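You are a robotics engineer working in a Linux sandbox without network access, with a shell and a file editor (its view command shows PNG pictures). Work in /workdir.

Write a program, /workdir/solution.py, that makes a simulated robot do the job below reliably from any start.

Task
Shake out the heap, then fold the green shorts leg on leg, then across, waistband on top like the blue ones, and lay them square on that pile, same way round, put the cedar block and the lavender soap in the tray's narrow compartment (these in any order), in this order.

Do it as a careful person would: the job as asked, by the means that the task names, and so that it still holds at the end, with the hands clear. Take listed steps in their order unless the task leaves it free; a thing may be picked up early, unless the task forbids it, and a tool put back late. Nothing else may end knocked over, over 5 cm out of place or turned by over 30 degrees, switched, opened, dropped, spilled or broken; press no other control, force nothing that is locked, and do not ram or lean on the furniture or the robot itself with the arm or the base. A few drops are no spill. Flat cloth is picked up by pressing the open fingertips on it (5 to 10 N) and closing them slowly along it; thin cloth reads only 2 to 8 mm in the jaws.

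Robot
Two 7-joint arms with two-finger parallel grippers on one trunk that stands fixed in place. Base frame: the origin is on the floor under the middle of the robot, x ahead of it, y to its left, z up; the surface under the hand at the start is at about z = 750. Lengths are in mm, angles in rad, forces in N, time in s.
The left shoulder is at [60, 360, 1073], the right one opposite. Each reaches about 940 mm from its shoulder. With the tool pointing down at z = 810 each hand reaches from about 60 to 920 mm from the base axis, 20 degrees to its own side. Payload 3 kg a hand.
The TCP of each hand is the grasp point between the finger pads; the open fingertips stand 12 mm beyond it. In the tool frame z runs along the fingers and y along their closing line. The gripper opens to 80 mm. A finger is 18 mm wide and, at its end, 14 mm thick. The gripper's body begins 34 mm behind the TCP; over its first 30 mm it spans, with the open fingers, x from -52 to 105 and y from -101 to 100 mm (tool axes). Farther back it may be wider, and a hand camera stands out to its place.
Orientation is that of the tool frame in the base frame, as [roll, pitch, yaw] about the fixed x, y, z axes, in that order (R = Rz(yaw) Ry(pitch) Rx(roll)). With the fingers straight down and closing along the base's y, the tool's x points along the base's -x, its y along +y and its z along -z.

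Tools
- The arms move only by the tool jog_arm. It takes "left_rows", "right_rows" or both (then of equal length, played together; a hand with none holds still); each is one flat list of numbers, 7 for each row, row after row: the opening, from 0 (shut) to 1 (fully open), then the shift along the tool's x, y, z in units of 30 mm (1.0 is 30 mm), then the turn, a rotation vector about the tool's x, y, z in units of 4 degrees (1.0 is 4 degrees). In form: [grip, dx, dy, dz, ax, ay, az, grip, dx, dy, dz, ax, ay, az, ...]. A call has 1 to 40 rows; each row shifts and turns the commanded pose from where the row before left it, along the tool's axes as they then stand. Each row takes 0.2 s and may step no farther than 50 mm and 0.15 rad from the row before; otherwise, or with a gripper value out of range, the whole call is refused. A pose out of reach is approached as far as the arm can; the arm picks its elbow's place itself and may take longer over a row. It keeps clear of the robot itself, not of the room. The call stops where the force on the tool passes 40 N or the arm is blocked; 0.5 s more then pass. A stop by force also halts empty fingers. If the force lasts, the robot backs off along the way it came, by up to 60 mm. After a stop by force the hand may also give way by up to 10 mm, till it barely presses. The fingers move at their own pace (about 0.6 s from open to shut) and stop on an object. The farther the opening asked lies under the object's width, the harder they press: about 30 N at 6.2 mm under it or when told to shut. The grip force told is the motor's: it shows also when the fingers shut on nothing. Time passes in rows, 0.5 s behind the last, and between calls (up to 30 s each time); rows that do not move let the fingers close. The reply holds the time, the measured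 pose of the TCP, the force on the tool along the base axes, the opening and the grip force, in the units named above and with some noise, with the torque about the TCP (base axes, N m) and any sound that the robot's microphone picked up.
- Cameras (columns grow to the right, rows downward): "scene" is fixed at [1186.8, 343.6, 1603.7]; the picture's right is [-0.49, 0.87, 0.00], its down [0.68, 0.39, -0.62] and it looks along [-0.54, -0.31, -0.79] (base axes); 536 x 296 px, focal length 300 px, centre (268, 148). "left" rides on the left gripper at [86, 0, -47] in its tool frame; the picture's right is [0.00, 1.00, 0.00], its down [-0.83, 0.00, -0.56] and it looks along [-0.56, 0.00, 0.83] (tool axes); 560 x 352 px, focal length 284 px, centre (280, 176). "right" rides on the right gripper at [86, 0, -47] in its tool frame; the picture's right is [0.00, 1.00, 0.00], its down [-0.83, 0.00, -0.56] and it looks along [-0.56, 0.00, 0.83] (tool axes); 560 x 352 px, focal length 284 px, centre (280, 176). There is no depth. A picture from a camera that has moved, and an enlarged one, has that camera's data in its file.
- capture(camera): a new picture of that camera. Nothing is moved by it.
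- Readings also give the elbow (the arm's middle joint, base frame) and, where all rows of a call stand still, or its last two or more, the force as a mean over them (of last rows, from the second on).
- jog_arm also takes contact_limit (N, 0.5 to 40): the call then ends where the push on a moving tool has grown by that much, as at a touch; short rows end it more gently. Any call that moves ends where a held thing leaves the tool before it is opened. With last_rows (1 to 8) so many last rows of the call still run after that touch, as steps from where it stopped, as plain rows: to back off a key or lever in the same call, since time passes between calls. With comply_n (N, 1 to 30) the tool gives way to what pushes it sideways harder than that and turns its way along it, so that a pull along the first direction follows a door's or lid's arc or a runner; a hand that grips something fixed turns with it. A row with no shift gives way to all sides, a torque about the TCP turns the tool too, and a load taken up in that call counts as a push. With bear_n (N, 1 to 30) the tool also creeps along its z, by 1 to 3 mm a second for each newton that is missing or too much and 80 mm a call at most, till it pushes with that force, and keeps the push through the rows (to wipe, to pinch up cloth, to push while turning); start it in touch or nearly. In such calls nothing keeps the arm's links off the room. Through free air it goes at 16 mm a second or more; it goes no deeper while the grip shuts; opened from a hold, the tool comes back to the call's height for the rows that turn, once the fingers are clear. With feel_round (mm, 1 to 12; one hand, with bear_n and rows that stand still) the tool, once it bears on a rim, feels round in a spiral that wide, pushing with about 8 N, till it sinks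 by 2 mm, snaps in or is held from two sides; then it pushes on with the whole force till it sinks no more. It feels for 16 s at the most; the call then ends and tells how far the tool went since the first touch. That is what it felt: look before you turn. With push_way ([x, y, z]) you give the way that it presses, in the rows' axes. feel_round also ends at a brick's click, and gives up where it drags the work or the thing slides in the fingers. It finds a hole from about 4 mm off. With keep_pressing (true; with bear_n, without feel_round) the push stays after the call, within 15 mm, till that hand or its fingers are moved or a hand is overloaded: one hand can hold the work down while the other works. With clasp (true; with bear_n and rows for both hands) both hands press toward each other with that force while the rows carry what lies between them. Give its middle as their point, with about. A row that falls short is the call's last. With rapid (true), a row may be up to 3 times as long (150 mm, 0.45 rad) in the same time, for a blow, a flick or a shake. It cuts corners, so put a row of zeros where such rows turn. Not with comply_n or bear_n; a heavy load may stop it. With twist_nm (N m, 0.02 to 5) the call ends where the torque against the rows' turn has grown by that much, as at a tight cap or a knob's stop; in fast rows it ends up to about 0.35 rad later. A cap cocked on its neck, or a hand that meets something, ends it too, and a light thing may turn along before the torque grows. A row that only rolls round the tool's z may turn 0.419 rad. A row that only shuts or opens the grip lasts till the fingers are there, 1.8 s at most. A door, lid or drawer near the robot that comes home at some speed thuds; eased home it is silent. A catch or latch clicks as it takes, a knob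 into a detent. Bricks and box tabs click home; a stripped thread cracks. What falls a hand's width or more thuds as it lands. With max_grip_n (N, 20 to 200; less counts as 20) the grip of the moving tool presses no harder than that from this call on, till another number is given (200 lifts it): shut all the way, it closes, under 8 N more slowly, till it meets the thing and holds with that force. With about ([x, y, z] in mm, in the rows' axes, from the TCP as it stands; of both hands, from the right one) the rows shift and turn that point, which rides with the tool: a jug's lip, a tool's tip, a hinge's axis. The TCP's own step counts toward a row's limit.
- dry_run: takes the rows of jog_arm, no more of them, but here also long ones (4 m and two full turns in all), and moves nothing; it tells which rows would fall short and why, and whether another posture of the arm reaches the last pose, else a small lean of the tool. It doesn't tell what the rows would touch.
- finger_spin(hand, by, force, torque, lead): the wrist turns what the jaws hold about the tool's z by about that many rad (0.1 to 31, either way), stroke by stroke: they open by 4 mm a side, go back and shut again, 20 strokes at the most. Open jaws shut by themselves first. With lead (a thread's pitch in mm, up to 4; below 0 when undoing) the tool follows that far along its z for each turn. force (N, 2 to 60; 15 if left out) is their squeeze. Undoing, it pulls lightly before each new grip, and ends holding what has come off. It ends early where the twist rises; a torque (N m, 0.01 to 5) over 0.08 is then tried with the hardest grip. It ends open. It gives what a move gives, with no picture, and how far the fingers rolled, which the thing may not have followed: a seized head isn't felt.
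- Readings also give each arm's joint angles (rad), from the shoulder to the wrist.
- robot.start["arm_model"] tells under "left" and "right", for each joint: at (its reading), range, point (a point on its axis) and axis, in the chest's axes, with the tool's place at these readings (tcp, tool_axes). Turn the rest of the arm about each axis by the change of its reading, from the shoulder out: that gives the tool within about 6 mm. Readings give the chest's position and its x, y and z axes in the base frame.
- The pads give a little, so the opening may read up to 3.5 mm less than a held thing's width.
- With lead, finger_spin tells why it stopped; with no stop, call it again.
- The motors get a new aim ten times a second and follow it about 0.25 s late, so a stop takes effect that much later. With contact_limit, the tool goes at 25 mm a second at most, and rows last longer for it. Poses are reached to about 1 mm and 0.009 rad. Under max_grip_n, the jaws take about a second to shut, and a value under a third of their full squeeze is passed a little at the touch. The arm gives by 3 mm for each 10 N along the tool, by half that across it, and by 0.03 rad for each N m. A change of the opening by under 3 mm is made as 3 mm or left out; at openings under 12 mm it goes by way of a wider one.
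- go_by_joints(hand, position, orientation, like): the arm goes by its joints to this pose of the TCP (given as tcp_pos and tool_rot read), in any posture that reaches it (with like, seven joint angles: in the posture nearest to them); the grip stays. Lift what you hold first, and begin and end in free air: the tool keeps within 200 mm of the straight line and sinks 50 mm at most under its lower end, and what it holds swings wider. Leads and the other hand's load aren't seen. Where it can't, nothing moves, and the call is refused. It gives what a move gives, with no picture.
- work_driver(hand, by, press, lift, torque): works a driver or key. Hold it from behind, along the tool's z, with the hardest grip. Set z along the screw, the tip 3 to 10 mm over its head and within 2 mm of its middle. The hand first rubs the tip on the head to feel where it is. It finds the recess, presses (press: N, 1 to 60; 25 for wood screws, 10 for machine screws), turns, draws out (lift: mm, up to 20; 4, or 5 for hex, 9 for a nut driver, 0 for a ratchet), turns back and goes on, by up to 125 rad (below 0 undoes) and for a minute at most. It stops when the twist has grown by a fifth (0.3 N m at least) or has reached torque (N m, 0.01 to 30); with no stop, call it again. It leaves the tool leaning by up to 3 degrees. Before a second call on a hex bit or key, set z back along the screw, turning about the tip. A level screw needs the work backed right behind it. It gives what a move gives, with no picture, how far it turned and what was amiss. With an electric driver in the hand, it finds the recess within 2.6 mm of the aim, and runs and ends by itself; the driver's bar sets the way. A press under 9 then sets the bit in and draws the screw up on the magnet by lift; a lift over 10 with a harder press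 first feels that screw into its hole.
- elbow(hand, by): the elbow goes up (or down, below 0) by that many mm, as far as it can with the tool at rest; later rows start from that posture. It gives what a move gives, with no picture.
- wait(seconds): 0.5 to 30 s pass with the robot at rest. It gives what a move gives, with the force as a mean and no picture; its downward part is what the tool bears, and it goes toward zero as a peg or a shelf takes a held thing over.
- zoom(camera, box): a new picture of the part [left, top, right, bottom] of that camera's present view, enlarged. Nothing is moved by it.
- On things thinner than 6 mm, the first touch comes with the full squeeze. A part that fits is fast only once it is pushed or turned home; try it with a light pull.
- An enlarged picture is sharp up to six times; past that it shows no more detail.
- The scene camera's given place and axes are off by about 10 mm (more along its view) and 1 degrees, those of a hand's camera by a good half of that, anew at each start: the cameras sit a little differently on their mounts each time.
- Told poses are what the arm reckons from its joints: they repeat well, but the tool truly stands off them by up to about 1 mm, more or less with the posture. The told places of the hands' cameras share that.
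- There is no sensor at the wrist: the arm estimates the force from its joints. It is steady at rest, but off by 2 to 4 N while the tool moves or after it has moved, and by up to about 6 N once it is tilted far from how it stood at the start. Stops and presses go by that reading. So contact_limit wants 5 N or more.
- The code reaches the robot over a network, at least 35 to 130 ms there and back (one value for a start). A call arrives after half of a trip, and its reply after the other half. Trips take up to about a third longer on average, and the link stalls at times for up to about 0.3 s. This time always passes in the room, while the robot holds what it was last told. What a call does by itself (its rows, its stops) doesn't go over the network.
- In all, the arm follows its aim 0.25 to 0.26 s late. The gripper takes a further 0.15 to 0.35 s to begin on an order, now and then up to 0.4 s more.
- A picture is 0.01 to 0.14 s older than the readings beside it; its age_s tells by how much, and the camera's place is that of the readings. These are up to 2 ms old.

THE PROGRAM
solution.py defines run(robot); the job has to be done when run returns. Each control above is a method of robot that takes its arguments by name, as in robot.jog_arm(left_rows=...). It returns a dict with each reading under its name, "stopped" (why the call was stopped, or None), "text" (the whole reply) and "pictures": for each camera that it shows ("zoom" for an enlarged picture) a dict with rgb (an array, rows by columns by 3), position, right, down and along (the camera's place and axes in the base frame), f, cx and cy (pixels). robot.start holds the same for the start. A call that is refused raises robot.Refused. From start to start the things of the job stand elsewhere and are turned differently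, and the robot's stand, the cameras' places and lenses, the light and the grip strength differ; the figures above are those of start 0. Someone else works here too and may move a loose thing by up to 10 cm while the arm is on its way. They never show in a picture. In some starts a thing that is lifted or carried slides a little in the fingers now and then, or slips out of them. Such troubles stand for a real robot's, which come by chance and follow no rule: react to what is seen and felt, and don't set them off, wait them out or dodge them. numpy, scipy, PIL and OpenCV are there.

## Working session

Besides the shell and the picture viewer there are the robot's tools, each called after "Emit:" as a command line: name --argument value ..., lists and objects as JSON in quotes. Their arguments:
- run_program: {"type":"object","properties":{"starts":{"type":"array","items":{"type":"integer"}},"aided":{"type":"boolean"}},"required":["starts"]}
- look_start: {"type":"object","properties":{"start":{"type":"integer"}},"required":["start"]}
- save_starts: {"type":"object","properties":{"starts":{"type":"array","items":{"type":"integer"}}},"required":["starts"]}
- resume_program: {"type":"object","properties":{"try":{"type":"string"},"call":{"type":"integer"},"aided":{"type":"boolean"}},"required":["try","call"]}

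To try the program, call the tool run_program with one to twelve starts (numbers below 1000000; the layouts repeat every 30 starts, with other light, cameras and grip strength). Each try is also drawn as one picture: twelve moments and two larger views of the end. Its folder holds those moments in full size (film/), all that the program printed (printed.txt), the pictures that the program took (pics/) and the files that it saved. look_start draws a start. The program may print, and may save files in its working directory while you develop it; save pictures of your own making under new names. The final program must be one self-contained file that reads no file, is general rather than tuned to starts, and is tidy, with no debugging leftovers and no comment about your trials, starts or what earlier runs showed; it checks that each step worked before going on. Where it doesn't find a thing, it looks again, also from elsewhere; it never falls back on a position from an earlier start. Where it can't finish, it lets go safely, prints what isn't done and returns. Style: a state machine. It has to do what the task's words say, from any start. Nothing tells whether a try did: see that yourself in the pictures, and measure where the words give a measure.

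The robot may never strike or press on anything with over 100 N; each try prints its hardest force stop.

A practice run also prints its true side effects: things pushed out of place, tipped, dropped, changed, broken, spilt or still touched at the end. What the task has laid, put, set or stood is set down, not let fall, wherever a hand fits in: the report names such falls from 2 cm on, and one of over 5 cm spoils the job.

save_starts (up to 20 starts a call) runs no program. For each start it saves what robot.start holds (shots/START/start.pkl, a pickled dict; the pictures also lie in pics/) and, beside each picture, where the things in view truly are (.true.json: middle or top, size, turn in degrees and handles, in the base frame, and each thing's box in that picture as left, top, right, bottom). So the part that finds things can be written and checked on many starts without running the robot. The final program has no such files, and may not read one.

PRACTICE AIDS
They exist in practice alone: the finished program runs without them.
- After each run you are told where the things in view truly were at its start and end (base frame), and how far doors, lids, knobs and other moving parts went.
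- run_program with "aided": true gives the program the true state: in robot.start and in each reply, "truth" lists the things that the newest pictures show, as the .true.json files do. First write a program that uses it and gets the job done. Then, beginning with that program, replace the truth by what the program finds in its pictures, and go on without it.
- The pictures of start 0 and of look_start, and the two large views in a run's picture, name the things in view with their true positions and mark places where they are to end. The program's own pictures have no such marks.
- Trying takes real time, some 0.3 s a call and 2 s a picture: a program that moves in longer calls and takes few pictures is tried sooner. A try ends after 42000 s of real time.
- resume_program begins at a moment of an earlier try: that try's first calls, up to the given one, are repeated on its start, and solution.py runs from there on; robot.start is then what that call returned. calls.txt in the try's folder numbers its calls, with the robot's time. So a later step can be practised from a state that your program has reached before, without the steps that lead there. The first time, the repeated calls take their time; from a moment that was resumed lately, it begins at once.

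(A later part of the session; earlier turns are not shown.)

View /workdir/dev/m0.png

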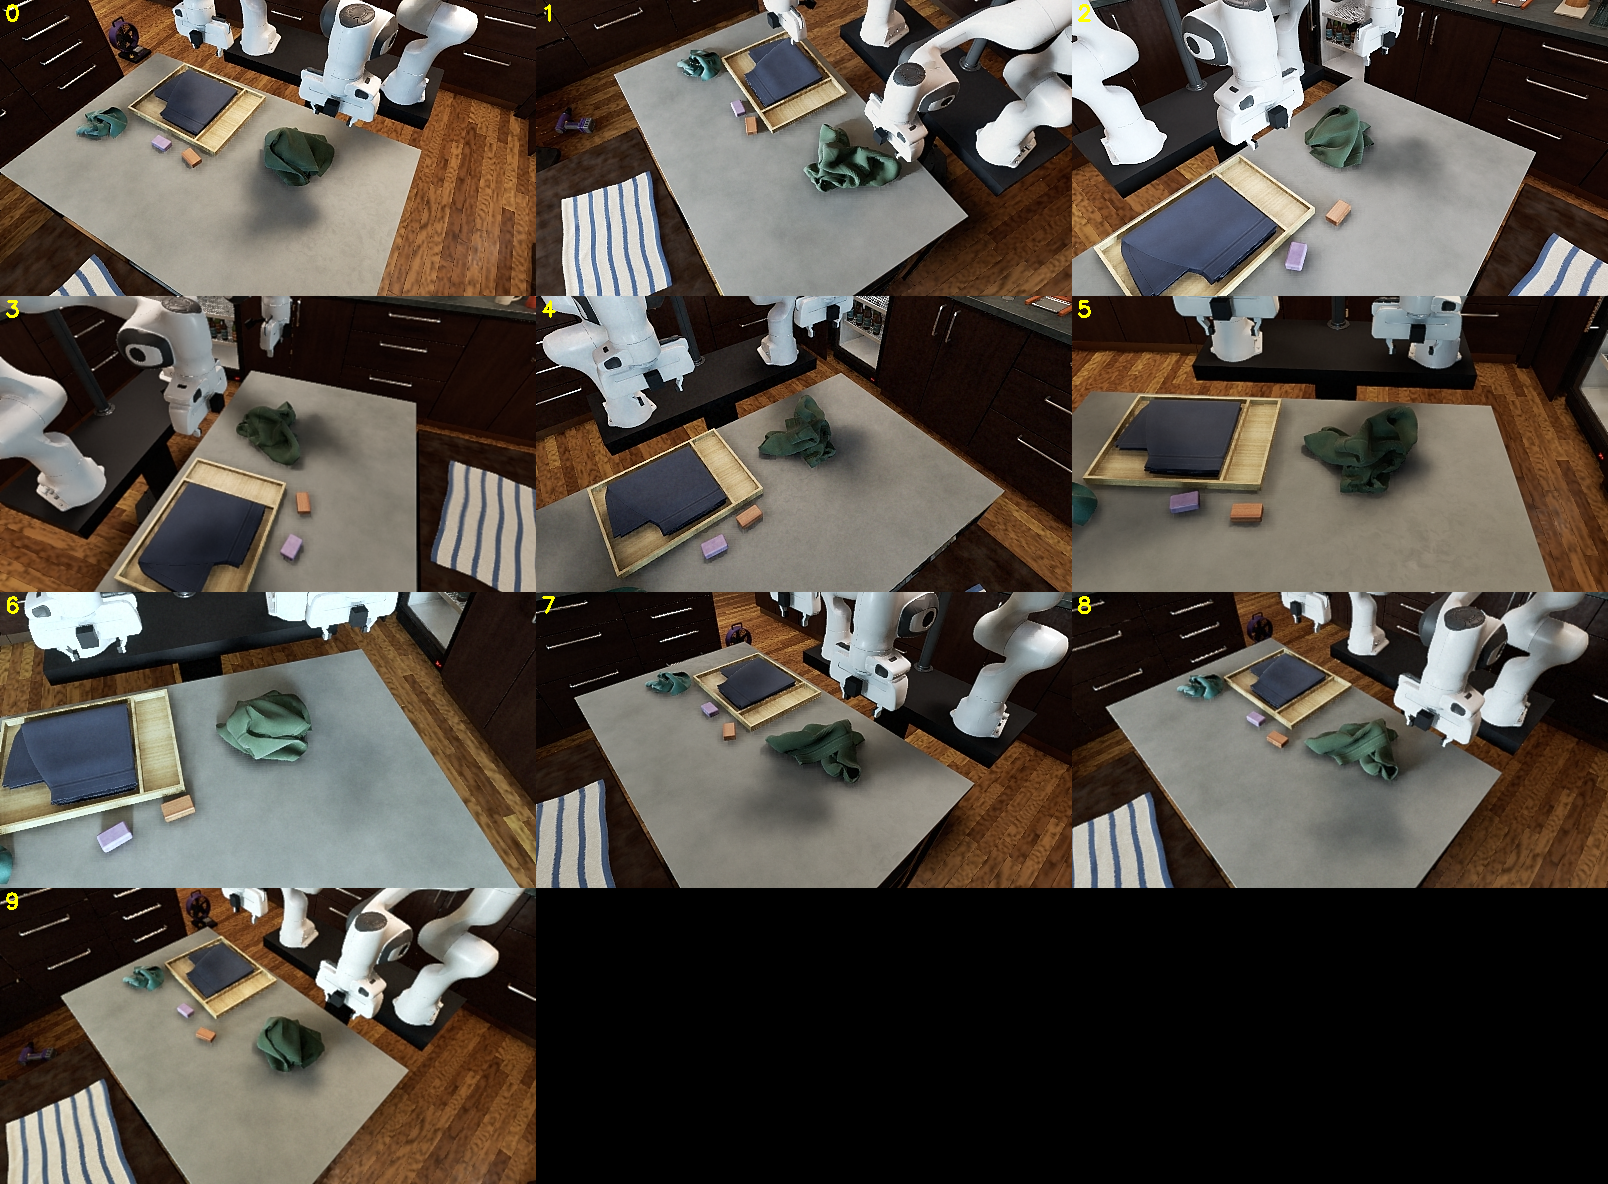

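View /workdir/dev/m1.png

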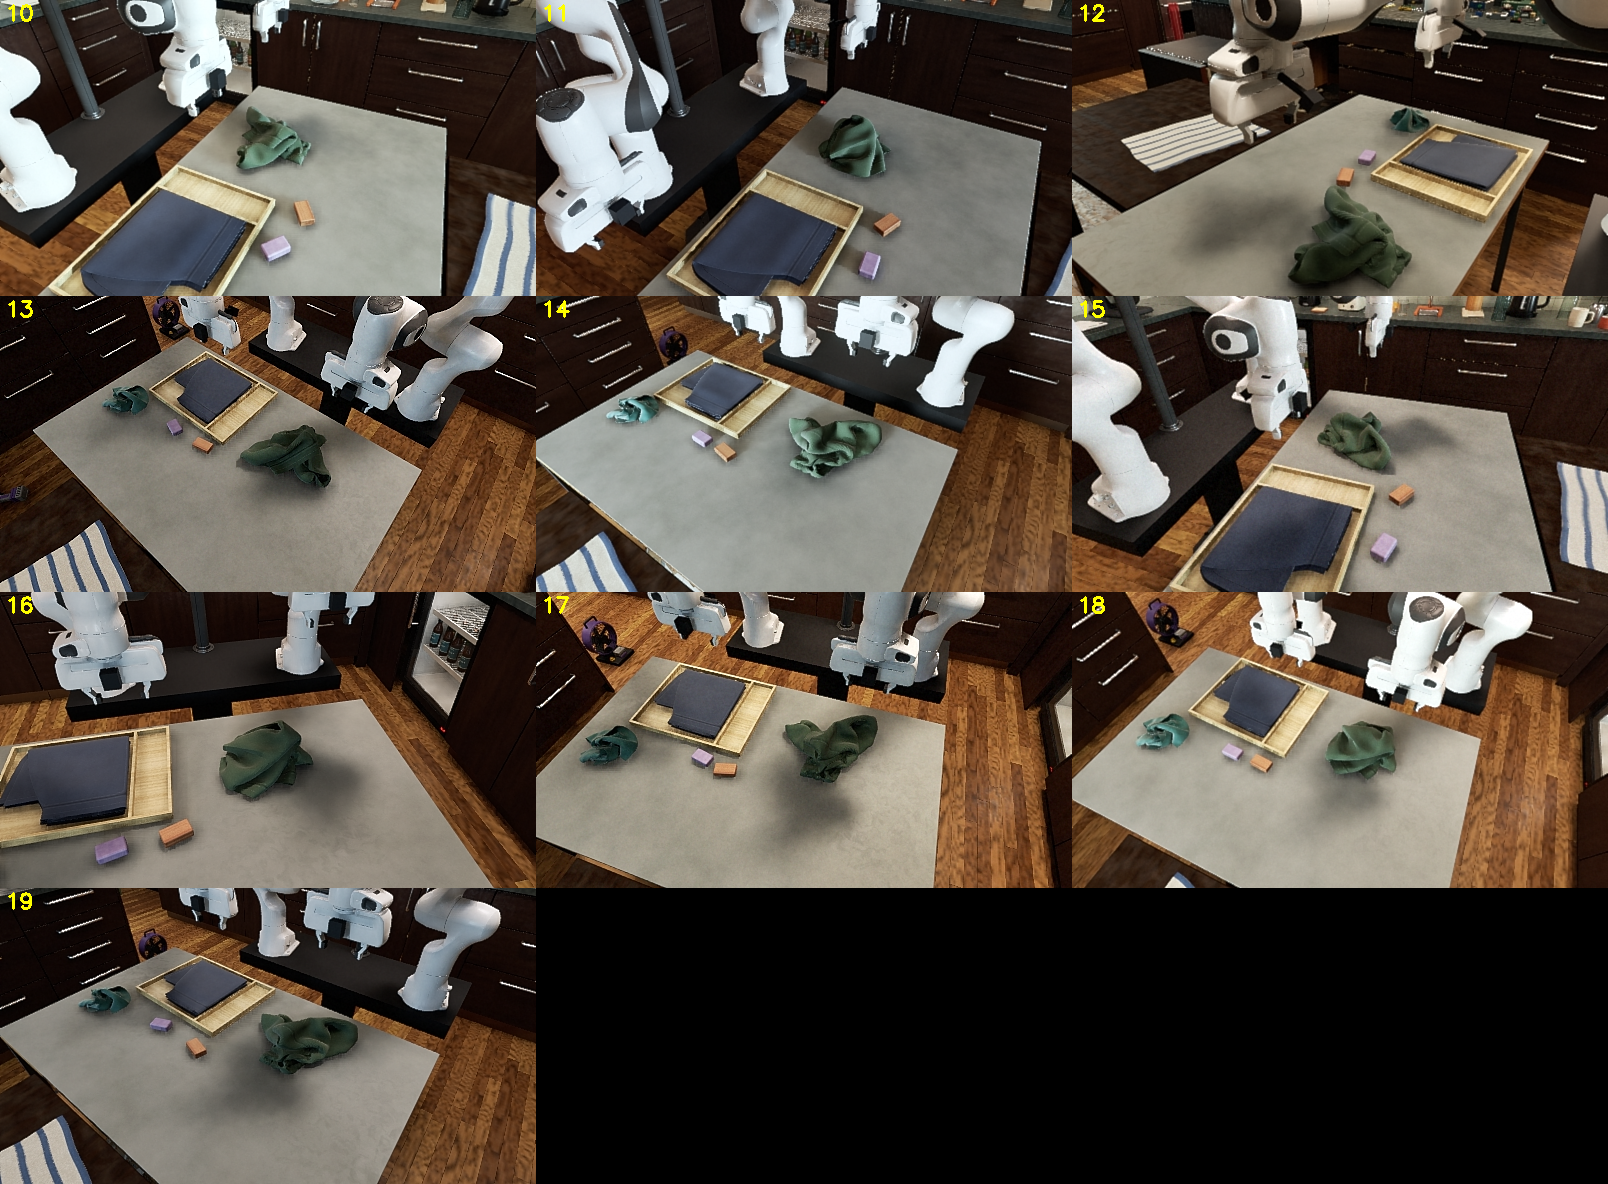

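View /workdir/dev/m2.png

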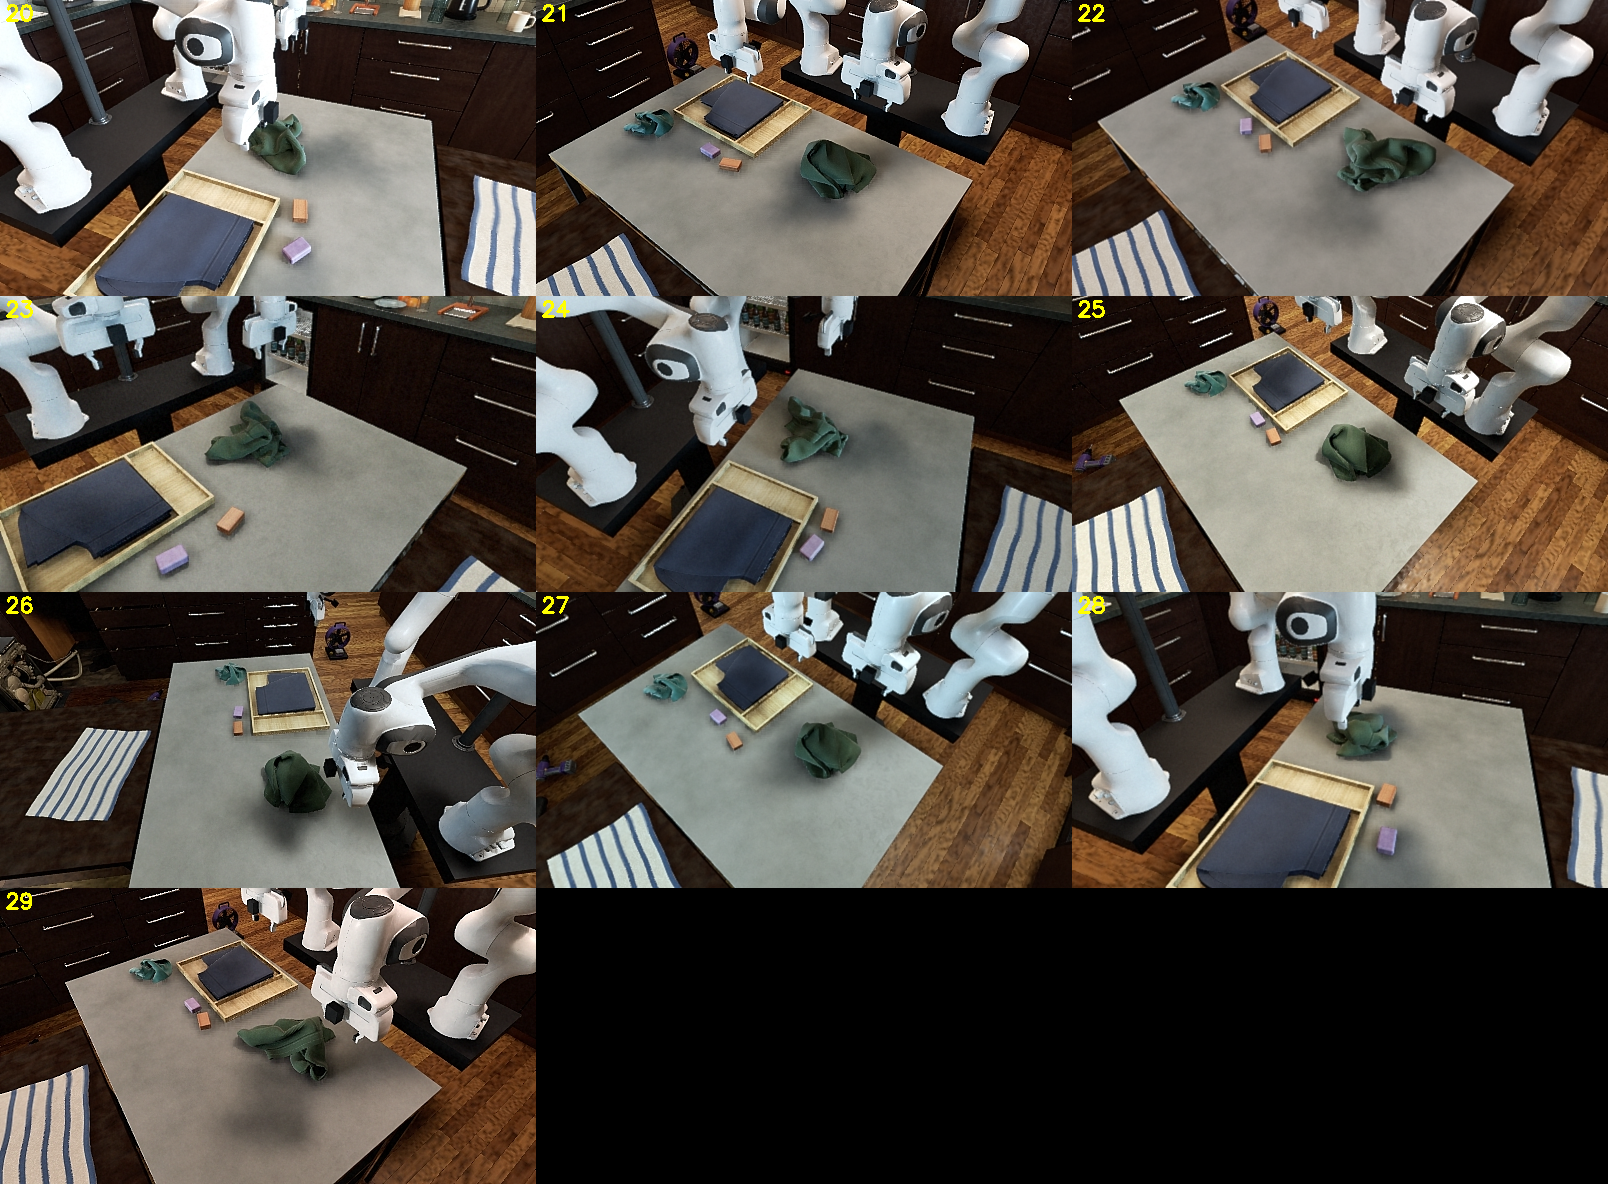

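```bash
cd /workdir && python3 - <<'E'
import json,pickle
for s in range(30):
    t=json.load(open(f'/workdir/shots/{s}/pics/000_scene.true.json'))['things']
    d=pickle.load(open(f'/workdir/shots/{s}/start.pkl','rb'))
    g=[x for x in t if x['name']=='green shorts'][0]
    print(s,g['centre'],g['own_corners'],g['neck'],g['lies_open'],g['top_z'],d['left_tcp_pos'],d['right_tcp_pos'])
E
python3 -c "import scipy,cv2,numpy,PIL;print(scipy.__version__,cv2.__version__,numpy.__version__,PIL.__version__)"; python3 -c "import numba" ; python3 -c "import matplotlib"; python3 -c "import torch"; python3 -c "import sklearn"; which gcc g++ cc clang
```

```text
0 [586.0, 105.0, 781.0] [[633.0, 90.0, 751.0], [623.0, 213.0, 751.0], [514.0, 226.0, 755.0], [488.0, 66.0, 752.0]] [561.0, 175.0, 751.0] 0.19 861.0 [607.0, 218.0, 1025.8] [515.5, -268.2, 1023.6]
1 [576.0, 117.0, 781.0] [[530.0, 158.0, 751.0], [550.0, 50.0, 751.0], [561.0, 39.0, 783.0], [470.0, 115.0, 752.0]] [610.0, 37.0, 807.0] 0.22 854.0 [536.6, 244.6, 1036.2] [591.5, -227.5, 1114.5]
2 [574.0, 115.0, 781.0] [[527.0, 129.0, 751.0], [537.0, 7.0, 751.0], [646.0, -6.0, 755.0], [672.0, 154.0, 752.0]] [599.0, 44.0, 751.0] 0.19 861.0 [614.0, 236.4, 1041.4] [637.9, -225.1, 1036.1]
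3 [584.0, 103.0, 781.0] [[630.0, 62.0, 751.0], [610.0, 169.0, 751.0], [600.0, 181.0, 783.0], [690.0, 105.0, 752.0]] [550.0, 183.0, 807.0] 0.22 854.0 [558.6, 219.9, 1062.6] [517.4, -213.2, 1071.6]
4 [576.0, 117.0, 781.0] [[530.0, 158.0, 751.0], [550.0, 50.0, 751.0], [561.0, 39.0, 783.0], [470.0, 115.0, 752.0]] [610.0, 37.0, 807.0] 0.22 854.0 [502.4, 256.5, 1105.5] [526.3, -273.5, 1108.4]
5 [576.0, 117.0, 781.0] [[530.0, 158.0, 751.0], [550.0, 50.0, 751.0], [561.0, 39.0, 783.0], [470.0, 115.0, 752.0]] [610.0, 37.0, 807.0] 0.22 854.0 [475.2, 218.0, 1015.1] [583.8, -174.6, 1113.0]
6 [586.0, 105.0, 781.0] [[633.0, 90.0, 751.0], [623.0, 213.0, 751.0], [514.0, 226.0, 755.0], [488.0, 66.0, 752.0]] [561.0, 175.0, 751.0] 0.19 861.0 [569.0, 307.1, 1023.2] [522.3, -237.1, 1048.7]
7 [584.0, 103.0, 781.0] [[630.0, 62.0, 751.0], [610.0, 169.0, 751.0], [600.0, 181.0, 783.0], [690.0, 105.0, 752.0]] [550.0, 183.0, 807.0] 0.22 854.0 [608.7, 230.9, 1023.8] [493.7, -159.5, 1090.1]
8 [584.0, 103.0, 781.0] [[630.0, 62.0, 751.0], [610.0, 169.0, 751.0], [600.0, 181.0, 783.0], [690.0, 105.0, 752.0]] [550.0, 183.0, 807.0] 0.22 854.0 [613.6, 322.6, 1011.4] [514.1, -233.1, 1061.3]
9 [586.0, 105.0, 781.0] [[633.0, 90.0, 751.0], [623.0, 213.0, 751.0], [514.0, 226.0, 755.0], [488.0, 66.0, 752.0]] [561.0, 175.0, 751.0] 0.19 861.0 [506.8, 238.6, 1016.8] [477.4, -242.8, 1098.3]
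10 [576.0, 117.0, 781.0] [[530.0, 158.0, 751.0], [550.0, 50.0, 751.0], [561.0, 39.0, 783.0], [470.0, 115.0, 752.0]] [610.0, 37.0, 807.0] 0.22 854.0 [494.8, 291.6, 1076.8] [530.5, -157.1, 1060.7]
11 [574.0, 115.0, 781.0] [[527.0, 129.0, 751.0], [537.0, 7.0, 751.0], [646.0, -6.0, 755.0], [672.0, 154.0, 752.0]] [599.0, 44.0, 751.0] 0.19 861.0 [499.9, 230.1, 1069.7] [374.8, -638.4, 1015.2]
12 [584.0, 103.0, 781.0] [[630.0, 62.0, 751.0], [610.0, 169.0, 751.0], [600.0, 181.0, 783.0], [690.0, 105.0, 752.0]] [550.0, 183.0, 807.0] 0.22 854.0 [644.2, 261.0, 1101.2] [577.9, -265.6, 1113.9]
13 [584.0, 103.0, 781.0] [[630.0, 62.0, 751.0], [610.0, 169.0, 751.0], [600.0, 181.0, 783.0], [690.0, 105.0, 752.0]] [550.0, 183.0, 807.0] 0.22 854.0 [505.9, 213.4, 1054.8] [609.5, -217.3, 1097.3]
14 [576.0, 117.0, 781.0] [[530.0, 158.0, 751.0], [550.0, 50.0, 751.0], [561.0, 39.0, 783.0], [470.0, 115.0, 752.0]] [610.0, 37.0, 807.0] 0.22 854.0 [519.5, 197.6, 1097.1] [500.8, -240.2, 1030.1]
15 [584.0, 103.0, 781.0] [[630.0, 62.0, 751.0], [610.0, 169.0, 751.0], [600.0, 181.0, 783.0], [690.0, 105.0, 752.0]] [550.0, 183.0, 807.0] 0.22 854.0 [608.4, 275.1, 1045.2] [502.8, -238.6, 1010.7]
16 [574.0, 115.0, 781.0] [[527.0, 130.0, 751.0], [537.0, 7.0, 751.0], [646.0, -6.0, 755.0], [672.0, 154.0, 752.0]] [599.0, 45.0, 751.0] 0.19 861.0 [490.8, 291.6, 1111.9] [616.7, -200.4, 1050.2]
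17 [576.0, 117.0, 781.0] [[530.0, 158.0, 751.0], [550.0, 51.0, 751.0], [561.0, 39.0, 783.0], [470.0, 115.0, 752.0]] [610.0, 37.0, 807.0] 0.22 854.0 [588.2, 201.5, 1088.7] [577.2, -279.8, 1111.0]
18 [574.0, 115.0, 781.0] [[527.0, 129.0, 751.0], [537.0, 7.0, 751.0], [646.0, -6.0, 755.0], [672.0, 154.0, 752.0]] [599.0, 44.0, 751.0] 0.19 861.0 [566.3, 187.9, 1061.6] [509.7, -209.3, 1021.7]
19 [576.0, 117.0, 781.0] [[530.0, 158.0, 751.0], [550.0, 50.0, 751.0], [561.0, 39.0, 783.0], [470.0, 115.0, 752.0]] [610.0, 37.0, 807.0] 0.22 854.0 [563.6, 202.8, 1111.4] [582.5, -222.5, 1083.9]
20 [584.0, 103.0, 781.0] [[630.0, 62.0, 751.0], [610.0, 169.0, 751.0], [600.0, 181.0, 783.0], [690.0, 105.0, 752.0]] [550.0, 183.0, 807.0] 0.22 854.0 [591.8, 206.2, 1101.7] [655.9, -236.0, 1036.6]
21 [586.0, 105.0, 781.0] [[633.0, 90.0, 751.0], [623.0, 212.0, 751.0], [514.0, 225.0, 755.0], [488.0, 66.0, 752.0]] [561.0, 175.0, 751.0] 0.19 861.0 [547.6, 202.7, 1058.4] [644.5, -242.3, 1031.9]
22 [576.0, 117.0, 781.0] [[530.0, 158.0, 751.0], [550.0, 50.0, 751.0], [561.0, 39.0, 783.0], [470.0, 115.0, 752.0]] [610.0, 37.0, 807.0] 0.22 854.0 [589.5, 224.7, 1077.7] [518.9, -271.1, 1069.8]
23 [626.0, 67.0, 781.0] [[580.0, 108.0, 751.0], [600.0, 1.0, 751.0], [611.0, -11.0, 783.0], [520.0, 65.0, 752.0]] [660.0, -13.0, 807.0] 0.22 854.0 [582.8, 197.1, 1025.5] [527.9, -253.1, 1115.9]
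24 [576.0, 117.0, 781.0] [[530.0, 158.0, 751.0], [550.0, 50.0, 751.0], [561.0, 39.0, 783.0], [470.0, 115.0, 752.0]] [610.0, 37.0, 807.0] 0.22 854.0 [594.6, 239.4, 1077.1] [486.9, -191.6, 1035.0]
25 [586.0, 105.0, 781.0] [[633.0, 90.0, 751.0], [623.0, 212.0, 751.0], [514.0, 225.0, 755.0], [488.0, 66.0, 752.0]] [561.0, 175.0, 751.0] 0.19 861.0 [440.8, 265.2, 1029.2] [471.1, -210.0, 1087.7]
26 [586.0, 105.0, 781.0] [[633.0, 90.0, 751.0], [623.0, 212.0, 751.0], [514.0, 225.0, 755.0], [488.0, 66.0, 752.0]] [561.0, 175.0, 751.0] 0.19 861.0 [508.7, 278.2, 1028.9] [372.3, -640.8, 1016.9]
27 [586.0, 105.0, 781.0] [[633.0, 90.0, 751.0], [623.0, 212.0, 751.0], [514.0, 225.0, 755.0], [488.0, 66.0, 752.0]] [561.0, 175.0, 751.0] 0.19 861.0 [502.3, 175.1, 1113.2] [497.4, -146.2, 1031.3]
28 [586.0, 105.0, 781.0] [[633.0, 90.0, 751.0], [623.0, 213.0, 751.0], [514.0, 226.0, 755.0], [488.0, 66.0, 752.0]] [561.0, 175.0, 751.0] 0.19 861.0 [474.6, 273.6, 1065.2] [640.4, -177.1, 1046.1]
29 [584.0, 103.0, 781.0] [[630.0, 62.0, 751.0], [610.0, 169.0, 751.0], [599.0, 181.0, 783.0], [690.0, 105.0, 752.0]] [550.0, 183.0, 807.0] 0.22 854.0 [621.0, 298.1, 1020.2] [502.8, -179.8, 1051.6]
1.16.1 4.12.0 2.3.5 12.3.0Traceback (most recent call last):
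  File "<string>", line 1, in <module>
    import numba
ModuleNotFoundError: No module named 'numba'
Traceback (most recent call last):
  File "<string>", line 1, in <module>
    import matplotlib
ModuleNotFoundError: No module named 'matplotlib'
Traceback (most recent call last):
  File "<string>", line 1, in <module>
    import torch
ModuleNotFoundError: No module named 'torch'
Traceback (most recent call last):
  File "<string>", line 1, in <module>
    import sklearn
ModuleNotFoundError: No module named 'sklearn'
which: no gcc in (/usr/local/sbin:/usr/local/bin:/usr/sbin:/usr/bin:/sbin:/bin)
which: no g++ in (/usr/local/sbin:/usr/local/bin:/usr/sbin:/usr/bin:/sbin:/bin)
which: no cc in (/usr/local/sbin:/usr/local/bin:/usr/sbin:/usr/bin:/sbin:/bin)
which: no clang in (/usr/local/sbin:/usr/local/bin:/usr/sbin:/usr/bin:/sbin:/bin)
```

```bash
cd /workdir && cat > dev/lib0.py <<'E'
import numpy as np, cv2, pickle, time
from scipy.spatial.transform import Rotation as Rot, Slerp

def rpy2R(r): return Rot.from_euler('xyz', r).as_matrix()
def Rz(a): return Rot.from_euler('z', a).as_matrix()
def Ry(a): return Rot.from_euler('y', a).as_matrix()
def Rx(a): return Rot.from_euler('x', a).as_matrix()
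DOWN = np.diag([-1., 1., -1.])
def down(yaw=0., pitch=0., roll=0.):
    """yaw about base z (deg); pitch>0 points the fingers back to the robot"""
    return Rz(np.radians(yaw)) @ Ry(np.radians(pitch)) @ Rx(np.radians(roll)) @ DOWN

class Arms:
    def __init__(s, robot):
        s.robot = robot; s.last = robot.start
        s.grip = {h: (1.0 if robot.start[h+'_finger_gap'] > 60 else (0.0 if robot.start[h+'_finger_gap']<12 else robot.start[h+'_finger_gap']/80)) for h in ('left','right')}
        s.n = 0
    def pos(s,h): return np.array(s.last[h+'_tcp_pos'],float)
    def rot(s,h): return rpy2R(s.last[h+'_tool_rot'])
    def gap(s,h): return s.last[h+'_finger_gap']
    def force(s,h): return np.array(s.last[h+'_force'])
    def call(s,name,**k):
        r = getattr(s.robot,name)(**k); s.n += 1
        if 'left_tcp_pos' in r: s.last = r
        return r
    def rows(s,h,poses,grips):
        p,R = s.pos(h), s.rot(h); out=[]
        for (q,Q),g in zip(poses,grips):
            d = R.T@(q-p)/30; w = Rot.from_matrix(R.T@Q).as_rotvec()/np.radians(4)
            out += [float(g)]+[float(v) for v in d]+[float(v) for v in w]
            p,R = q,Q
        return out
    def play(s,tracks,**k):
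        """tracks: hand -> list of (pos,R,grip)"""
        n = len(next(iter(tracks.values()))); r=None
        for i in range(0,n,40):
            a = {h+'_rows': s.rows(h,[(t[0],t[1]) for t in tr[i:i+40]],[t[2] for t in tr[i:i+40]]) for h,tr in tracks.items()}
            r = s.call('jog_arm',**a,**k)
            for h,tr in tracks.items(): s.grip[h]=tr[min(i+39,n-1)][2]
            if r['stopped']: print('stopped:',r['stopped']); break
        return r
    def plan(s,step=40,turn=0.13,hold=0,**goals):
        """goals: hand -> list of waypoints (pos,R|None[,grip]) same count"""
        cur = {h:(s.pos(h),s.rot(h),s.grip[h]) for h in goals}; tr={h:[] for h in goals}
        m = len(next(iter(goals.values())))
        for i in range(m):
            nx={}; n=1
            for h in goals:
                w=goals[h][i]; p,R,g=cur[h]
                q = p if w[0] is None else np.array(w[0],float); Q = R if len(w)<2 or w[1] is None else w[1]; G = g if len(w)<3 else w[2]
                nx[h]=(q,Q,G)
                n=max(n,int(np.ceil(np.linalg.norm(q-p)/step)),int(np.ceil(Rot.from_matrix(R.T@Q).magnitude()/turn)))
            for h in goals:
                p,R,g=cur[h]; q,Q,G=nx[h]; w=Rot.from_matrix(R.T@Q).as_rotvec()
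                for j in range(1,n+1):
                    t=j/n; tr[h].append((p+(q-p)*t,R@Rot.from_rotvec(w*t).as_matrix(),G))
            cur=nx
        for h in goals: tr[h]+= [tr[h][-1]]*hold
        return tr
    def move(s,step=40,turn=0.13,hold=0,opts=None,**goals):
        goals={h:(g if isinstance(g,list) else [g]) for h,g in goals.items()}
        return s.play(s.plan(step,turn,hold,**goals),**(opts or {}))
    def shot(s,cam):
        r=s.call('capture',camera=cam); return r['pictures'][cam]
    def zoom(s,cam,box):
        r=s.call('zoom',camera=cam,box=[int(b) for b in box]); return r['pictures']['zoom']
    def truth(s,r=None,name='green shorts'):
        r = r or s.last
        t=r.get('truth')
        if t is None: return None
        if isinstance(t,dict): t=t.get('things',t)
        for x in t:
            if x['name']==name: return x
def project(pic,P):
    P=np.asarray(P,float)-pic['position']
    z=P@pic['along']
    return np.stack([pic['cx']+pic['f']*(P@pic['right'])/z, pic['cy']+pic['f']*(P@pic['down'])/z],-1)
def backproject(pic,uv,z):
    uv=np.asarray(uv,float)
    d=(uv[...,:1]-pic['cx'])/pic['f']*pic['right']+(uv[...,1:]-pic['cy'])/pic['f']*pic['down']+pic['along']
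    return pic['position']+d*((z-pic['position'][2])/d[...,2])[...,None]
E
cat > dev/e1.py <<'E'
def run(robot):
    import os,sys
    print(os.getcwd(), os.listdir('.'), os.path.exists('/workdir/dev'))
    A=Arms(robot)
    print(robot.start.keys()); print(robot.start.get('truth'))
    t=time.time()
    r=A.move(left=([500,150,1200],down(0,34)),right=([500,-380,1150],down(0,34)))
    print(r['text'], r['pictures'].keys(), time.time()-t)
    for c in ('left','right'):
        t=time.time(); p=A.shot(c); print(time.time()-t,{k:v for k,v in p.items() if k!='rgb'})
    t=time.time(); p=A.zoom('right',[140,88,420,264]); print(time.time()-t,p['rgb'].shape,{k:v for k,v in p.items() if k!='rgb'})
    t=time.time(); p=A.zoom('right',[210,132,350,220]); print(time.time()-t,p['rgb'].shape,{k:v for k,v in p.items() if k!='rgb'})
    t=time.time(); p=A.zoom('right',[140,40,420,320]); print(time.time()-t,p['rgb'].shape,{k:v for k,v in p.items() if k!='rgb'})
    t=time.time(); p=A.zoom('right',[0,0,560,352]); print(time.time()-t,p['rgb'].shape,{k:v for k,v in p.items() if k!='rgb'})
    t=time.time(); p=A.zoom('left',[140,88,420,264]); print(time.time()-t,p['rgb'].shape,{k:v for k,v in p.items() if k!='rgb'})
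    t=time.time(); p=A.zoom('scene',[0,0,536,296]); print(time.time()-t,p['rgb'].shape,{k:v for k,v in p.items() if k!='rgb'})
    r=A.move(left=([600,110,900],down()))
    r=A.move(left=([600,110,765],down()),step=15,opts=dict(contact_limit=8))
    print(r['text'])
    r=A.move(left=(None,None,0.0),hold=4)
    print(r['text'])
    t=time.time()
    r=A.move(left=([600,110,1350],down()),hold=5)
    print(r['text'],time.time()-t)
    A.shot('scene'); A.shot('left')
    r=A.move(right=([560,-380,1150],down(90,-50)))
    print(r['text'],time.time()-t)
    A.shot('right')
    print(A.truth())
E
cat > dev/mk.sh <<'E'
#!/bin/bash
cd /workdir; cat "$@" > solution.py; python3 -m py_compile solution.py
E
chmod +x dev/mk.sh; dev/mk.sh dev/lib0.py dev/e1.py
```

```text
(no output)
```

Emit:
run_program --starts '[0]' --aided true

```text
start 0: the program ran to its end; ended at 24 s after 17 calls; force stops 0; side effects: shorts is still touched; picture: runs/004_start0/film.png
truly, at the start (base frame, mm): green shorts middle [586.0, 105.0, 781.0], its own corners (two of the hem, then the upper outer ends) [[633.0, 90.0, 751.0], [623.0, 213.0, 751.0], [514.0, 226.0, 755.0], [488.0, 66.0, 752.0]], the middle of its top edge [561.0, 175.0, 751.0], 19% lying open; cedar block middle [776.0, -199.0, 761.0], turned -108.0 degrees; tray's narrow compartment top [552.0, -178.0, 756.0], turned -92.0 degrees; lavender soap middle [777.0, -335.0, 762.0], turned -93.0 degrees; folded blue shorts middle [545.0, -392.0, 780.0], turned -92.0 degrees; pine linen tray middle [545.0, -347.0, 762.0], turned -92.0 degrees; folded blue shorts middle [528.0, -402.0, 764.0], turned -93.0 degrees
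truly, at the end (base frame, mm): green shorts middle [594.0, 107.0, 1266.0], its own corners (two of the hem, then the upper outer ends) [[595.0, 56.0, 1054.0], [628.0, 174.0, 1216.0], [547.0, 169.0, 1209.0], [529.0, 110.0, 1171.0]], the middle of its top edge [573.0, 156.0, 1241.0], 12% lying open; cedar block middle [776.0, -199.0, 761.0], turned -108.0 degrees; tray's narrow compartment top [552.0, -178.0, 756.0], turned -92.0 degrees; lavender soap middle [777.0, -335.0, 762.0], turned -93.0 degrees; folded blue shorts middle [545.0, -392.0, 780.0], turned -92.0 degrees; folded blue shorts middle [528.0, -402.0, 764.0], turned -93.0 degrees; pine linen tray middle [545.0, -347.0, 762.0], turned -92.0 degrees
, 1150.6]
right_tool_rot: [-3.137, -0.592, -3.142]
right_force: [-0.8, 1.3, 0.0]
right_mean force: [-1.09, 1.59, -0.49]
right_wrist_torque: [-0.11, 0.03, 0.19]
right_finger_gap: 80.1
right_gripper_force: 0.1
right_joint angles: [0.009, 0.024, -0.042, 1.799, -0.023, 1.909, -0.035]
right_elbow: [150.0, -363.2, 1387.0]
left joints allow a turn about the tool's z of: [4.712, -2.269]
chest position: [-0.1, 0.2, 1072.9]
chest axes: [[1.0, 0.0, 0.0001], [0.0, 1.0, 0.0], [-0.0001, 0.0, 1.0]]
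clock: 19.3
left_tcp_pos: [601.8, 108.3, 1347.0]
left_tool_rot: [3.14, -0.002, 3.138]
left_force: [0.2, -1.5, -2.3]
left_mean force: [-0.15, -1.14, -1.78]
left_wrist_torque: [0.28, 0.12, 0.29]
left_finger_gap: 14.3
left_gripper_force: 24.9
left_joint angles: [0.332, 0.314, 0.15, 0.918, -0.049, 1.915, 0.456]
left_elbow: [222.1, 291.1, 1347.9]
right_tcp_pos: [499.9, -379.8, 1150.5]
right_tool_rot: [-3.137, -0.592, -3.142]
right_force: [-1.1, 1.8, -0.2]
right_mean force: [-1.06, 1.9, -0.3]
right_wrist_torque: [-0.11, 0.12, 0.19]
right_finger_gap: 80.1
right_gripper_force: 0.0
right_joint angles: [0.007, 0.024, -0.042, 1.799, -0.023, 1.909, -0.035]
right_elbow: [150.0, -363.2, 1387.0]
left joints allow a turn about the tool's z of: [4.189, -1.571]
chest position: [0.0, 0.2, 1072.9]
chest axes: [[1.0, 0.0, 0.0], [0.0, 1.0, 0.0], [0.0, 0.0, 1.0]] 40.544069051742554
clock: 23.4
left_tcp_pos: [601.8, 108.5, 1347.0]
left_tool_rot: [3.14, -0.002, 3.14]
left_force: [0.0, -0.4, -1.9]
left_wrist_torque: [0.09, 0.08, 0.32]
left_finger_gap: 14.3
left_gripper_force: 25.2
left_joint angles: [0.332, 0.314, 0.15, 0.92, -0.049, 1.913, 0.456]
left_elbow: [221.0, 291.1, 1348.1]
right_tcp_pos: [560.1, -379.7, 1149.9]
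right_tool_rot: [3.141, 0.874, -1.567]
right_force: [0.6, -0.2, -0.5]
right_wrist_torque: [-0.17, -0.11, 0.34]
right_finger_gap: 80.1
right_gripper_force: 0.0
right_joint angles: [0.014, -0.059, -0.346, 2.035, 0.792, 1.541, -2.087]
right_elbow: [118.9, -387.0, 1393.1]
right joints allow a turn about the tool's z of: [4.014, -1.571]
chest position: [0.1, 0.2, 1072.9]
chest axes: [[1.0, 0.0, 0.0], [0.0, 1.0, 0.0], [0.0, 0.0, 1.0]] 77.54784178733826
{'name': 'green shorts', 'centre': [594.0, 107.0, 1266.0], 'corners': [[759.0, 91.0, 1151.0], [726.0, 128.0, 1150.0], [484.0, 133.0, 1233.0], [537.0, 45.0, 1176.0]], 'top_z': 1371.0, 'own_corners': [[595.0, 54.0, 1055.0], [628.0, 174.0, 1216.0], [547.0, 169.0, 1209.0], [528.0, 111.0, 1171.0]], 'lies_open': 0.12, 'neck': [573.0, 156.0, 1241.0]}
```

```bash
cd /workdir; ls runs/004_start0 runs/004_start0/*/; cat runs/004_start0/calls.txt; grep -v "^left_\|^right_\|^chest" runs/004_start0/printed.txt | cut -c1-600
```

```text
runs/004_start0:
calls.txt
film
film.png
pics
printed.txt
solution.py

runs/004_start0/film/:
00_0s.png
01_0s.png
02_10s.png
03_10s.png
04_10s.png
05_19s.png
06_19s.png
07_19s.png
08_19s.png
09_19s.png
10_24s.png
11_24s.png

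runs/004_start0/pics/:
000_left.json
000_left.png
000_right.json
000_right.png
000_scene.json
000_scene.png
002_left.json
002_left.png
003_right.json
003_right.png
004_zoom.json
004_zoom.png
005_zoom.json
005_zoom.png
006_zoom.json
006_zoom.png
007_zoom.json
007_zoom.png
008_zoom.json
008_zoom.png
009_zoom.json
009_zoom.png
016_scene.json
016_scene.png
017_left.json
017_left.png
019_right.json
019_right.png
1 1.8 s jog_arm
2 1.9 s capture
3 2.0 s capture
4 2.1 s zoom
5 2.2 s zoom
6 2.4 s zoom
7 2.5 s zoom
8 2.6 s zoom
9 2.8 s zoom
10 5.0 s jog_arm
11 10.3 s jog_arm
12 14.9 s jog_arm
13 19.3 s jog_arm
14 19.4 s capture
15 19.5 s capture
16 23.4 s jog_arm
17 23.6 s capture
/workdir/runs/004_start0 ['.link', 'solution.py', 'printed.txt', 'pics'] True
dict_keys(['stopped', 'text', 'clock', 'left_tcp_pos', 'left_tool_rot', 'left_force', 'left_wrist_torque', 'left_finger_gap', 'left_gripper_force', 'left_joint angles', 'left_elbow', 'right_tcp_pos', 'right_tool_rot', 'right_force', 'right_wrist_torque', 'right_finger_gap', 'right_gripper_force', 'right_joint angles', 'right_elbow', 'chest position', 'chest axes', 'truth', 'pictures', 'arm_model'])
[{'name': 'green shorts', 'centre': [586.0, 105.0, 781.0], 'corners': [[692.0, 53.0, 800.0], [626.0, 227.0, 752.0], [456.0, 164.0, 761.0], [541.0, -20.0, 758.0]], 'top_z': 861.0, 'own_corners': [[633.0, 90.0, 751.0], [623.0, 213.0, 751.0], [514.0, 226.0, 755.0], [488.0, 66.0, 752.0]], 'lies_open': 0.19, 'neck': [561.0, 175.0, 751.0]}, {'name': 'cedar block', 'centre': [776.0, -199.0, 761.0], 'size': [70.0, 40.0, 22.0], 'yaw': -108.0, 'tilt': 0, 'foot_top_z': [750.0, 772.0]}, {'name': "tray's narrow compartment", 'top': [552.0, -178.0, 756.0], 'size': [86.0, 324.0], 'yaw': -92.0}, {'name': 'lav
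clock: 1.8
left joints allow a turn about the tool's z of: [4.014, -1.571]
right joints allow a turn about the tool's z of: [2.094, -3.491]
0.5165238380432129 {'position': array([ 456.1,  149.6, 1287.5]), 'right': array([-0.0015,  1.    ,  0.005 ]), 'down': array([1.    , 0.0015, 0.0079]), 'along': array([ 0.0079,  0.005 , -1.    ]), 'f': 283.5, 'cx': 280.0, 'cy': 176.0, 'age_s': 0.029}
0.38683438301086426 {'position': array([ 454.8, -379.9, 1237. ]), 'right': array([-0.0038,  1.    , -0.0028]), 'down': array([1.    , 0.0039, 0.0086]), 'along': array([ 0.0086, -0.0028, -1.    ]), 'f': 283.5, 'cx': 280.0, 'cy': 176.0, 'age_s': 0.05}
0.3463160991668701 (352, 560, 3) {'position': array([ 455. , -379.8, 1236.9]), 'right': array([-0.004,  1.   , -0.003]), 'down': array([1.    , 0.004 , 0.0077]), 'along': array([ 0.0078, -0.003 , -1.    ]), 'f': 567.0, 'cx': 280.0, 'cy': 176.0, 'age_s': 0.036}
0.3313324451446533 (352, 560, 3) {'position': array([ 454.9, -379.8, 1236.9]), 'right': array([-0.0041,  1.    , -0.0031]), 'down': array([1.    , 0.0041, 0.0075]), 'along': array([ 0.0075, -0.0031, -1.    ]), 'f': 1134.1, 'cx': 280.0, 'cy': 176.0, 'age_s': 0.022}
0.3314523696899414 (352, 560, 3) {'position': array([ 454.9, -379.8, 1236.9]), 'right': array([-0.0041,  1.    , -0.0032]), 'down': array([1.    , 0.0042, 0.0074]), 'along': array([ 0.0074, -0.0032, -1.    ]), 'f': 356.4, 'cx': 280.0, 'cy': 171.0, 'age_s': 0.052}
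0.325427770614624 (352, 560, 3) {'position': array([ 454.9, -379.8, 1236.9]), 'right': array([-0.0041,  1.    , -0.0032]), 'down': array([1.    , 0.0041, 0.0073]), 'along': array([ 0.0073, -0.0032, -1.    ]), 'f': 283.5, 'cx': 280.0, 'cy': 176.0, 'age_s': 0.028}
0.3410921096801758 (352, 560, 3) {'position': array([ 456.3,  150. , 1287.6]), 'right': array([-0.0022,  1.    ,  0.0043]), 'down': array([1.    , 0.0022, 0.0054]), 'along': array([ 0.0054,  0.0043, -1.    ]), 'f': 567.0, 'cx': 280.0, 'cy': 176.0, 'age_s': 0.032}
0.3152608871459961 (296, 536, 3) {'position': array([1186.8,  343.6, 1603.7]), 'right': array([-0.4925,  0.8703,  0.    ]), 'down': array([ 0.6832,  0.3866, -0.6195]), 'along': array([-0.5391, -0.3051, -0.785 ]), 'f': 299.5, 'cx': 268.0, 'cy': 148.0, 'age_s': 0.051}
stopped: stopped in row 8 (left hand): the force on the tool changed by as much as was asked; the commanded pose now lies on the row's line, as far along as the tool got
clock: 10.3
left joints allow a turn about the tool's z of: [4.712, -2.269]
stopped in row 8 (left hand): the force on the tool changed by as much as was asked; the commanded pose now lies on the row's line, as far along as the tool got
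clock: 14.9
left joints allow a turn about the tool's z of: [4.712, -2.269]
clock: 19.3
left joints allow a turn about the tool's z of: [4.189, -1.571]
clock: 23.4
right joints allow a turn about the tool's z of: [4.014, -1.571]
{'name': 'green shorts', 'centre': [594.0, 107.0, 1266.0], 'corners': [[759.0, 91.0, 1151.0], [726.0, 128.0, 1150.0], [484.0, 133.0, 1233.0], [537.0, 45.0, 1176.0]], 'top_z': 1371.0, 'own_corners': [[595.0, 54.0, 1055.0], [628.0, 174.0, 1216.0], [547.0, 169.0, 1209.0], [528.0, 111.0, 1171.0]], 'lies_open': 0.12, 'neck': [573.0, 156.0, 1241.0]}
```

View /workdir/runs/004_start0/film.png

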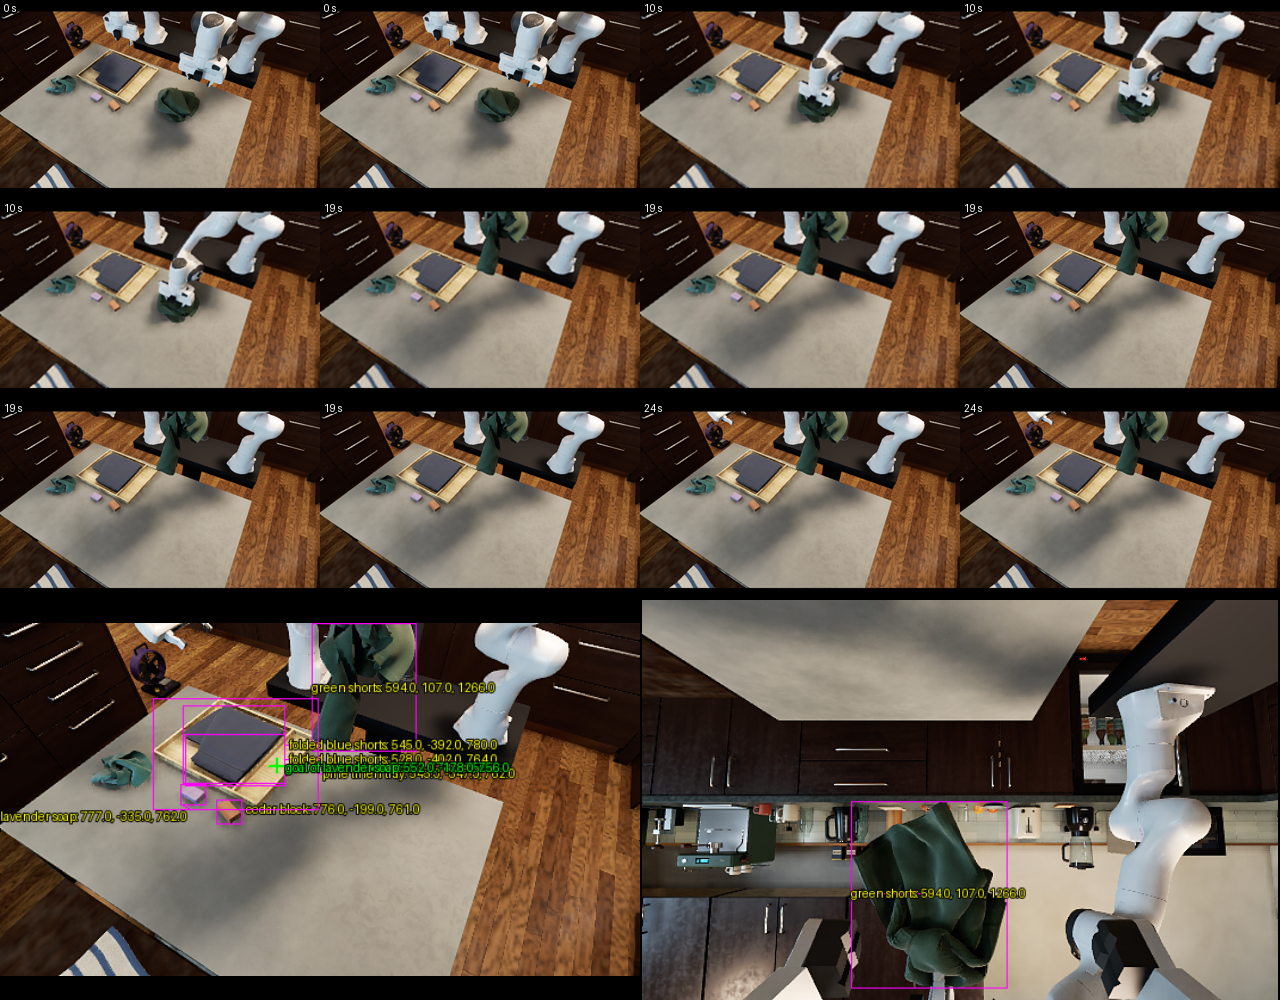

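```bash
cd /workdir && cat > dev/tile.py <<'E'
import sys,cv2,numpy as np,os
def tile(files,out,cols=2,scale=1.0):
    ims=[]
    for f in files:
        im=cv2.imread(f) if isinstance(f,str) else f
        if scale!=1: im=cv2.resize(im,None,fx=scale,fy=scale,interpolation=cv2.INTER_AREA if scale<1 else cv2.INTER_CUBIC)
        im=im.copy()
        if isinstance(f,str): cv2.putText(im,os.path.basename(f)[:-4],(4,14),0,0.45,(0,255,255),1)
        ims.append(im)
    H=max(i.shape[0] for i in ims);W=max(i.shape[1] for i in ims)
    ims=[np.pad(i,((0,H-i.shape[0]),(0,W-i.shape[1]),(0,0))) for i in ims]
    while len(ims)%cols: ims.append(np.zeros_like(ims[0]))
    cv2.imwrite(out,np.vstack([np.hstack(ims[i:i+cols]) for i in range(0,len(ims),cols)]))
if __name__=='__main__':
    tile(sys.argv[4:],sys.argv[1],int(sys.argv[2]),float(sys.argv[3]))
E
P=runs/004_start0/pics; python3 dev/tile.py dev/v.png 2 1.3 $P/002_left.png $P/003_right.png $P/006_zoom.png $P/008_zoom.png $P/017_left.png $P/005_zoom.png; grep -A8 "clock: 10.3\|clock: 14.9" runs/004_start0/printed.txt | grep "left_\(tcp\|force\|finger\|grip\)"
```

```text
left_tcp_pos: [599.8, 109.3, 796.2]
left_force: [-0.8, -1.2, 3.6]
left_finger_gap: 80.1
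left_gripper_force: 0.0
left_tcp_pos: [600.0, 110.2, 797.8]
left_force: [-0.3, 0.1, 7.3]
left_finger_gap: 15.6
left_gripper_force: 29.7
```

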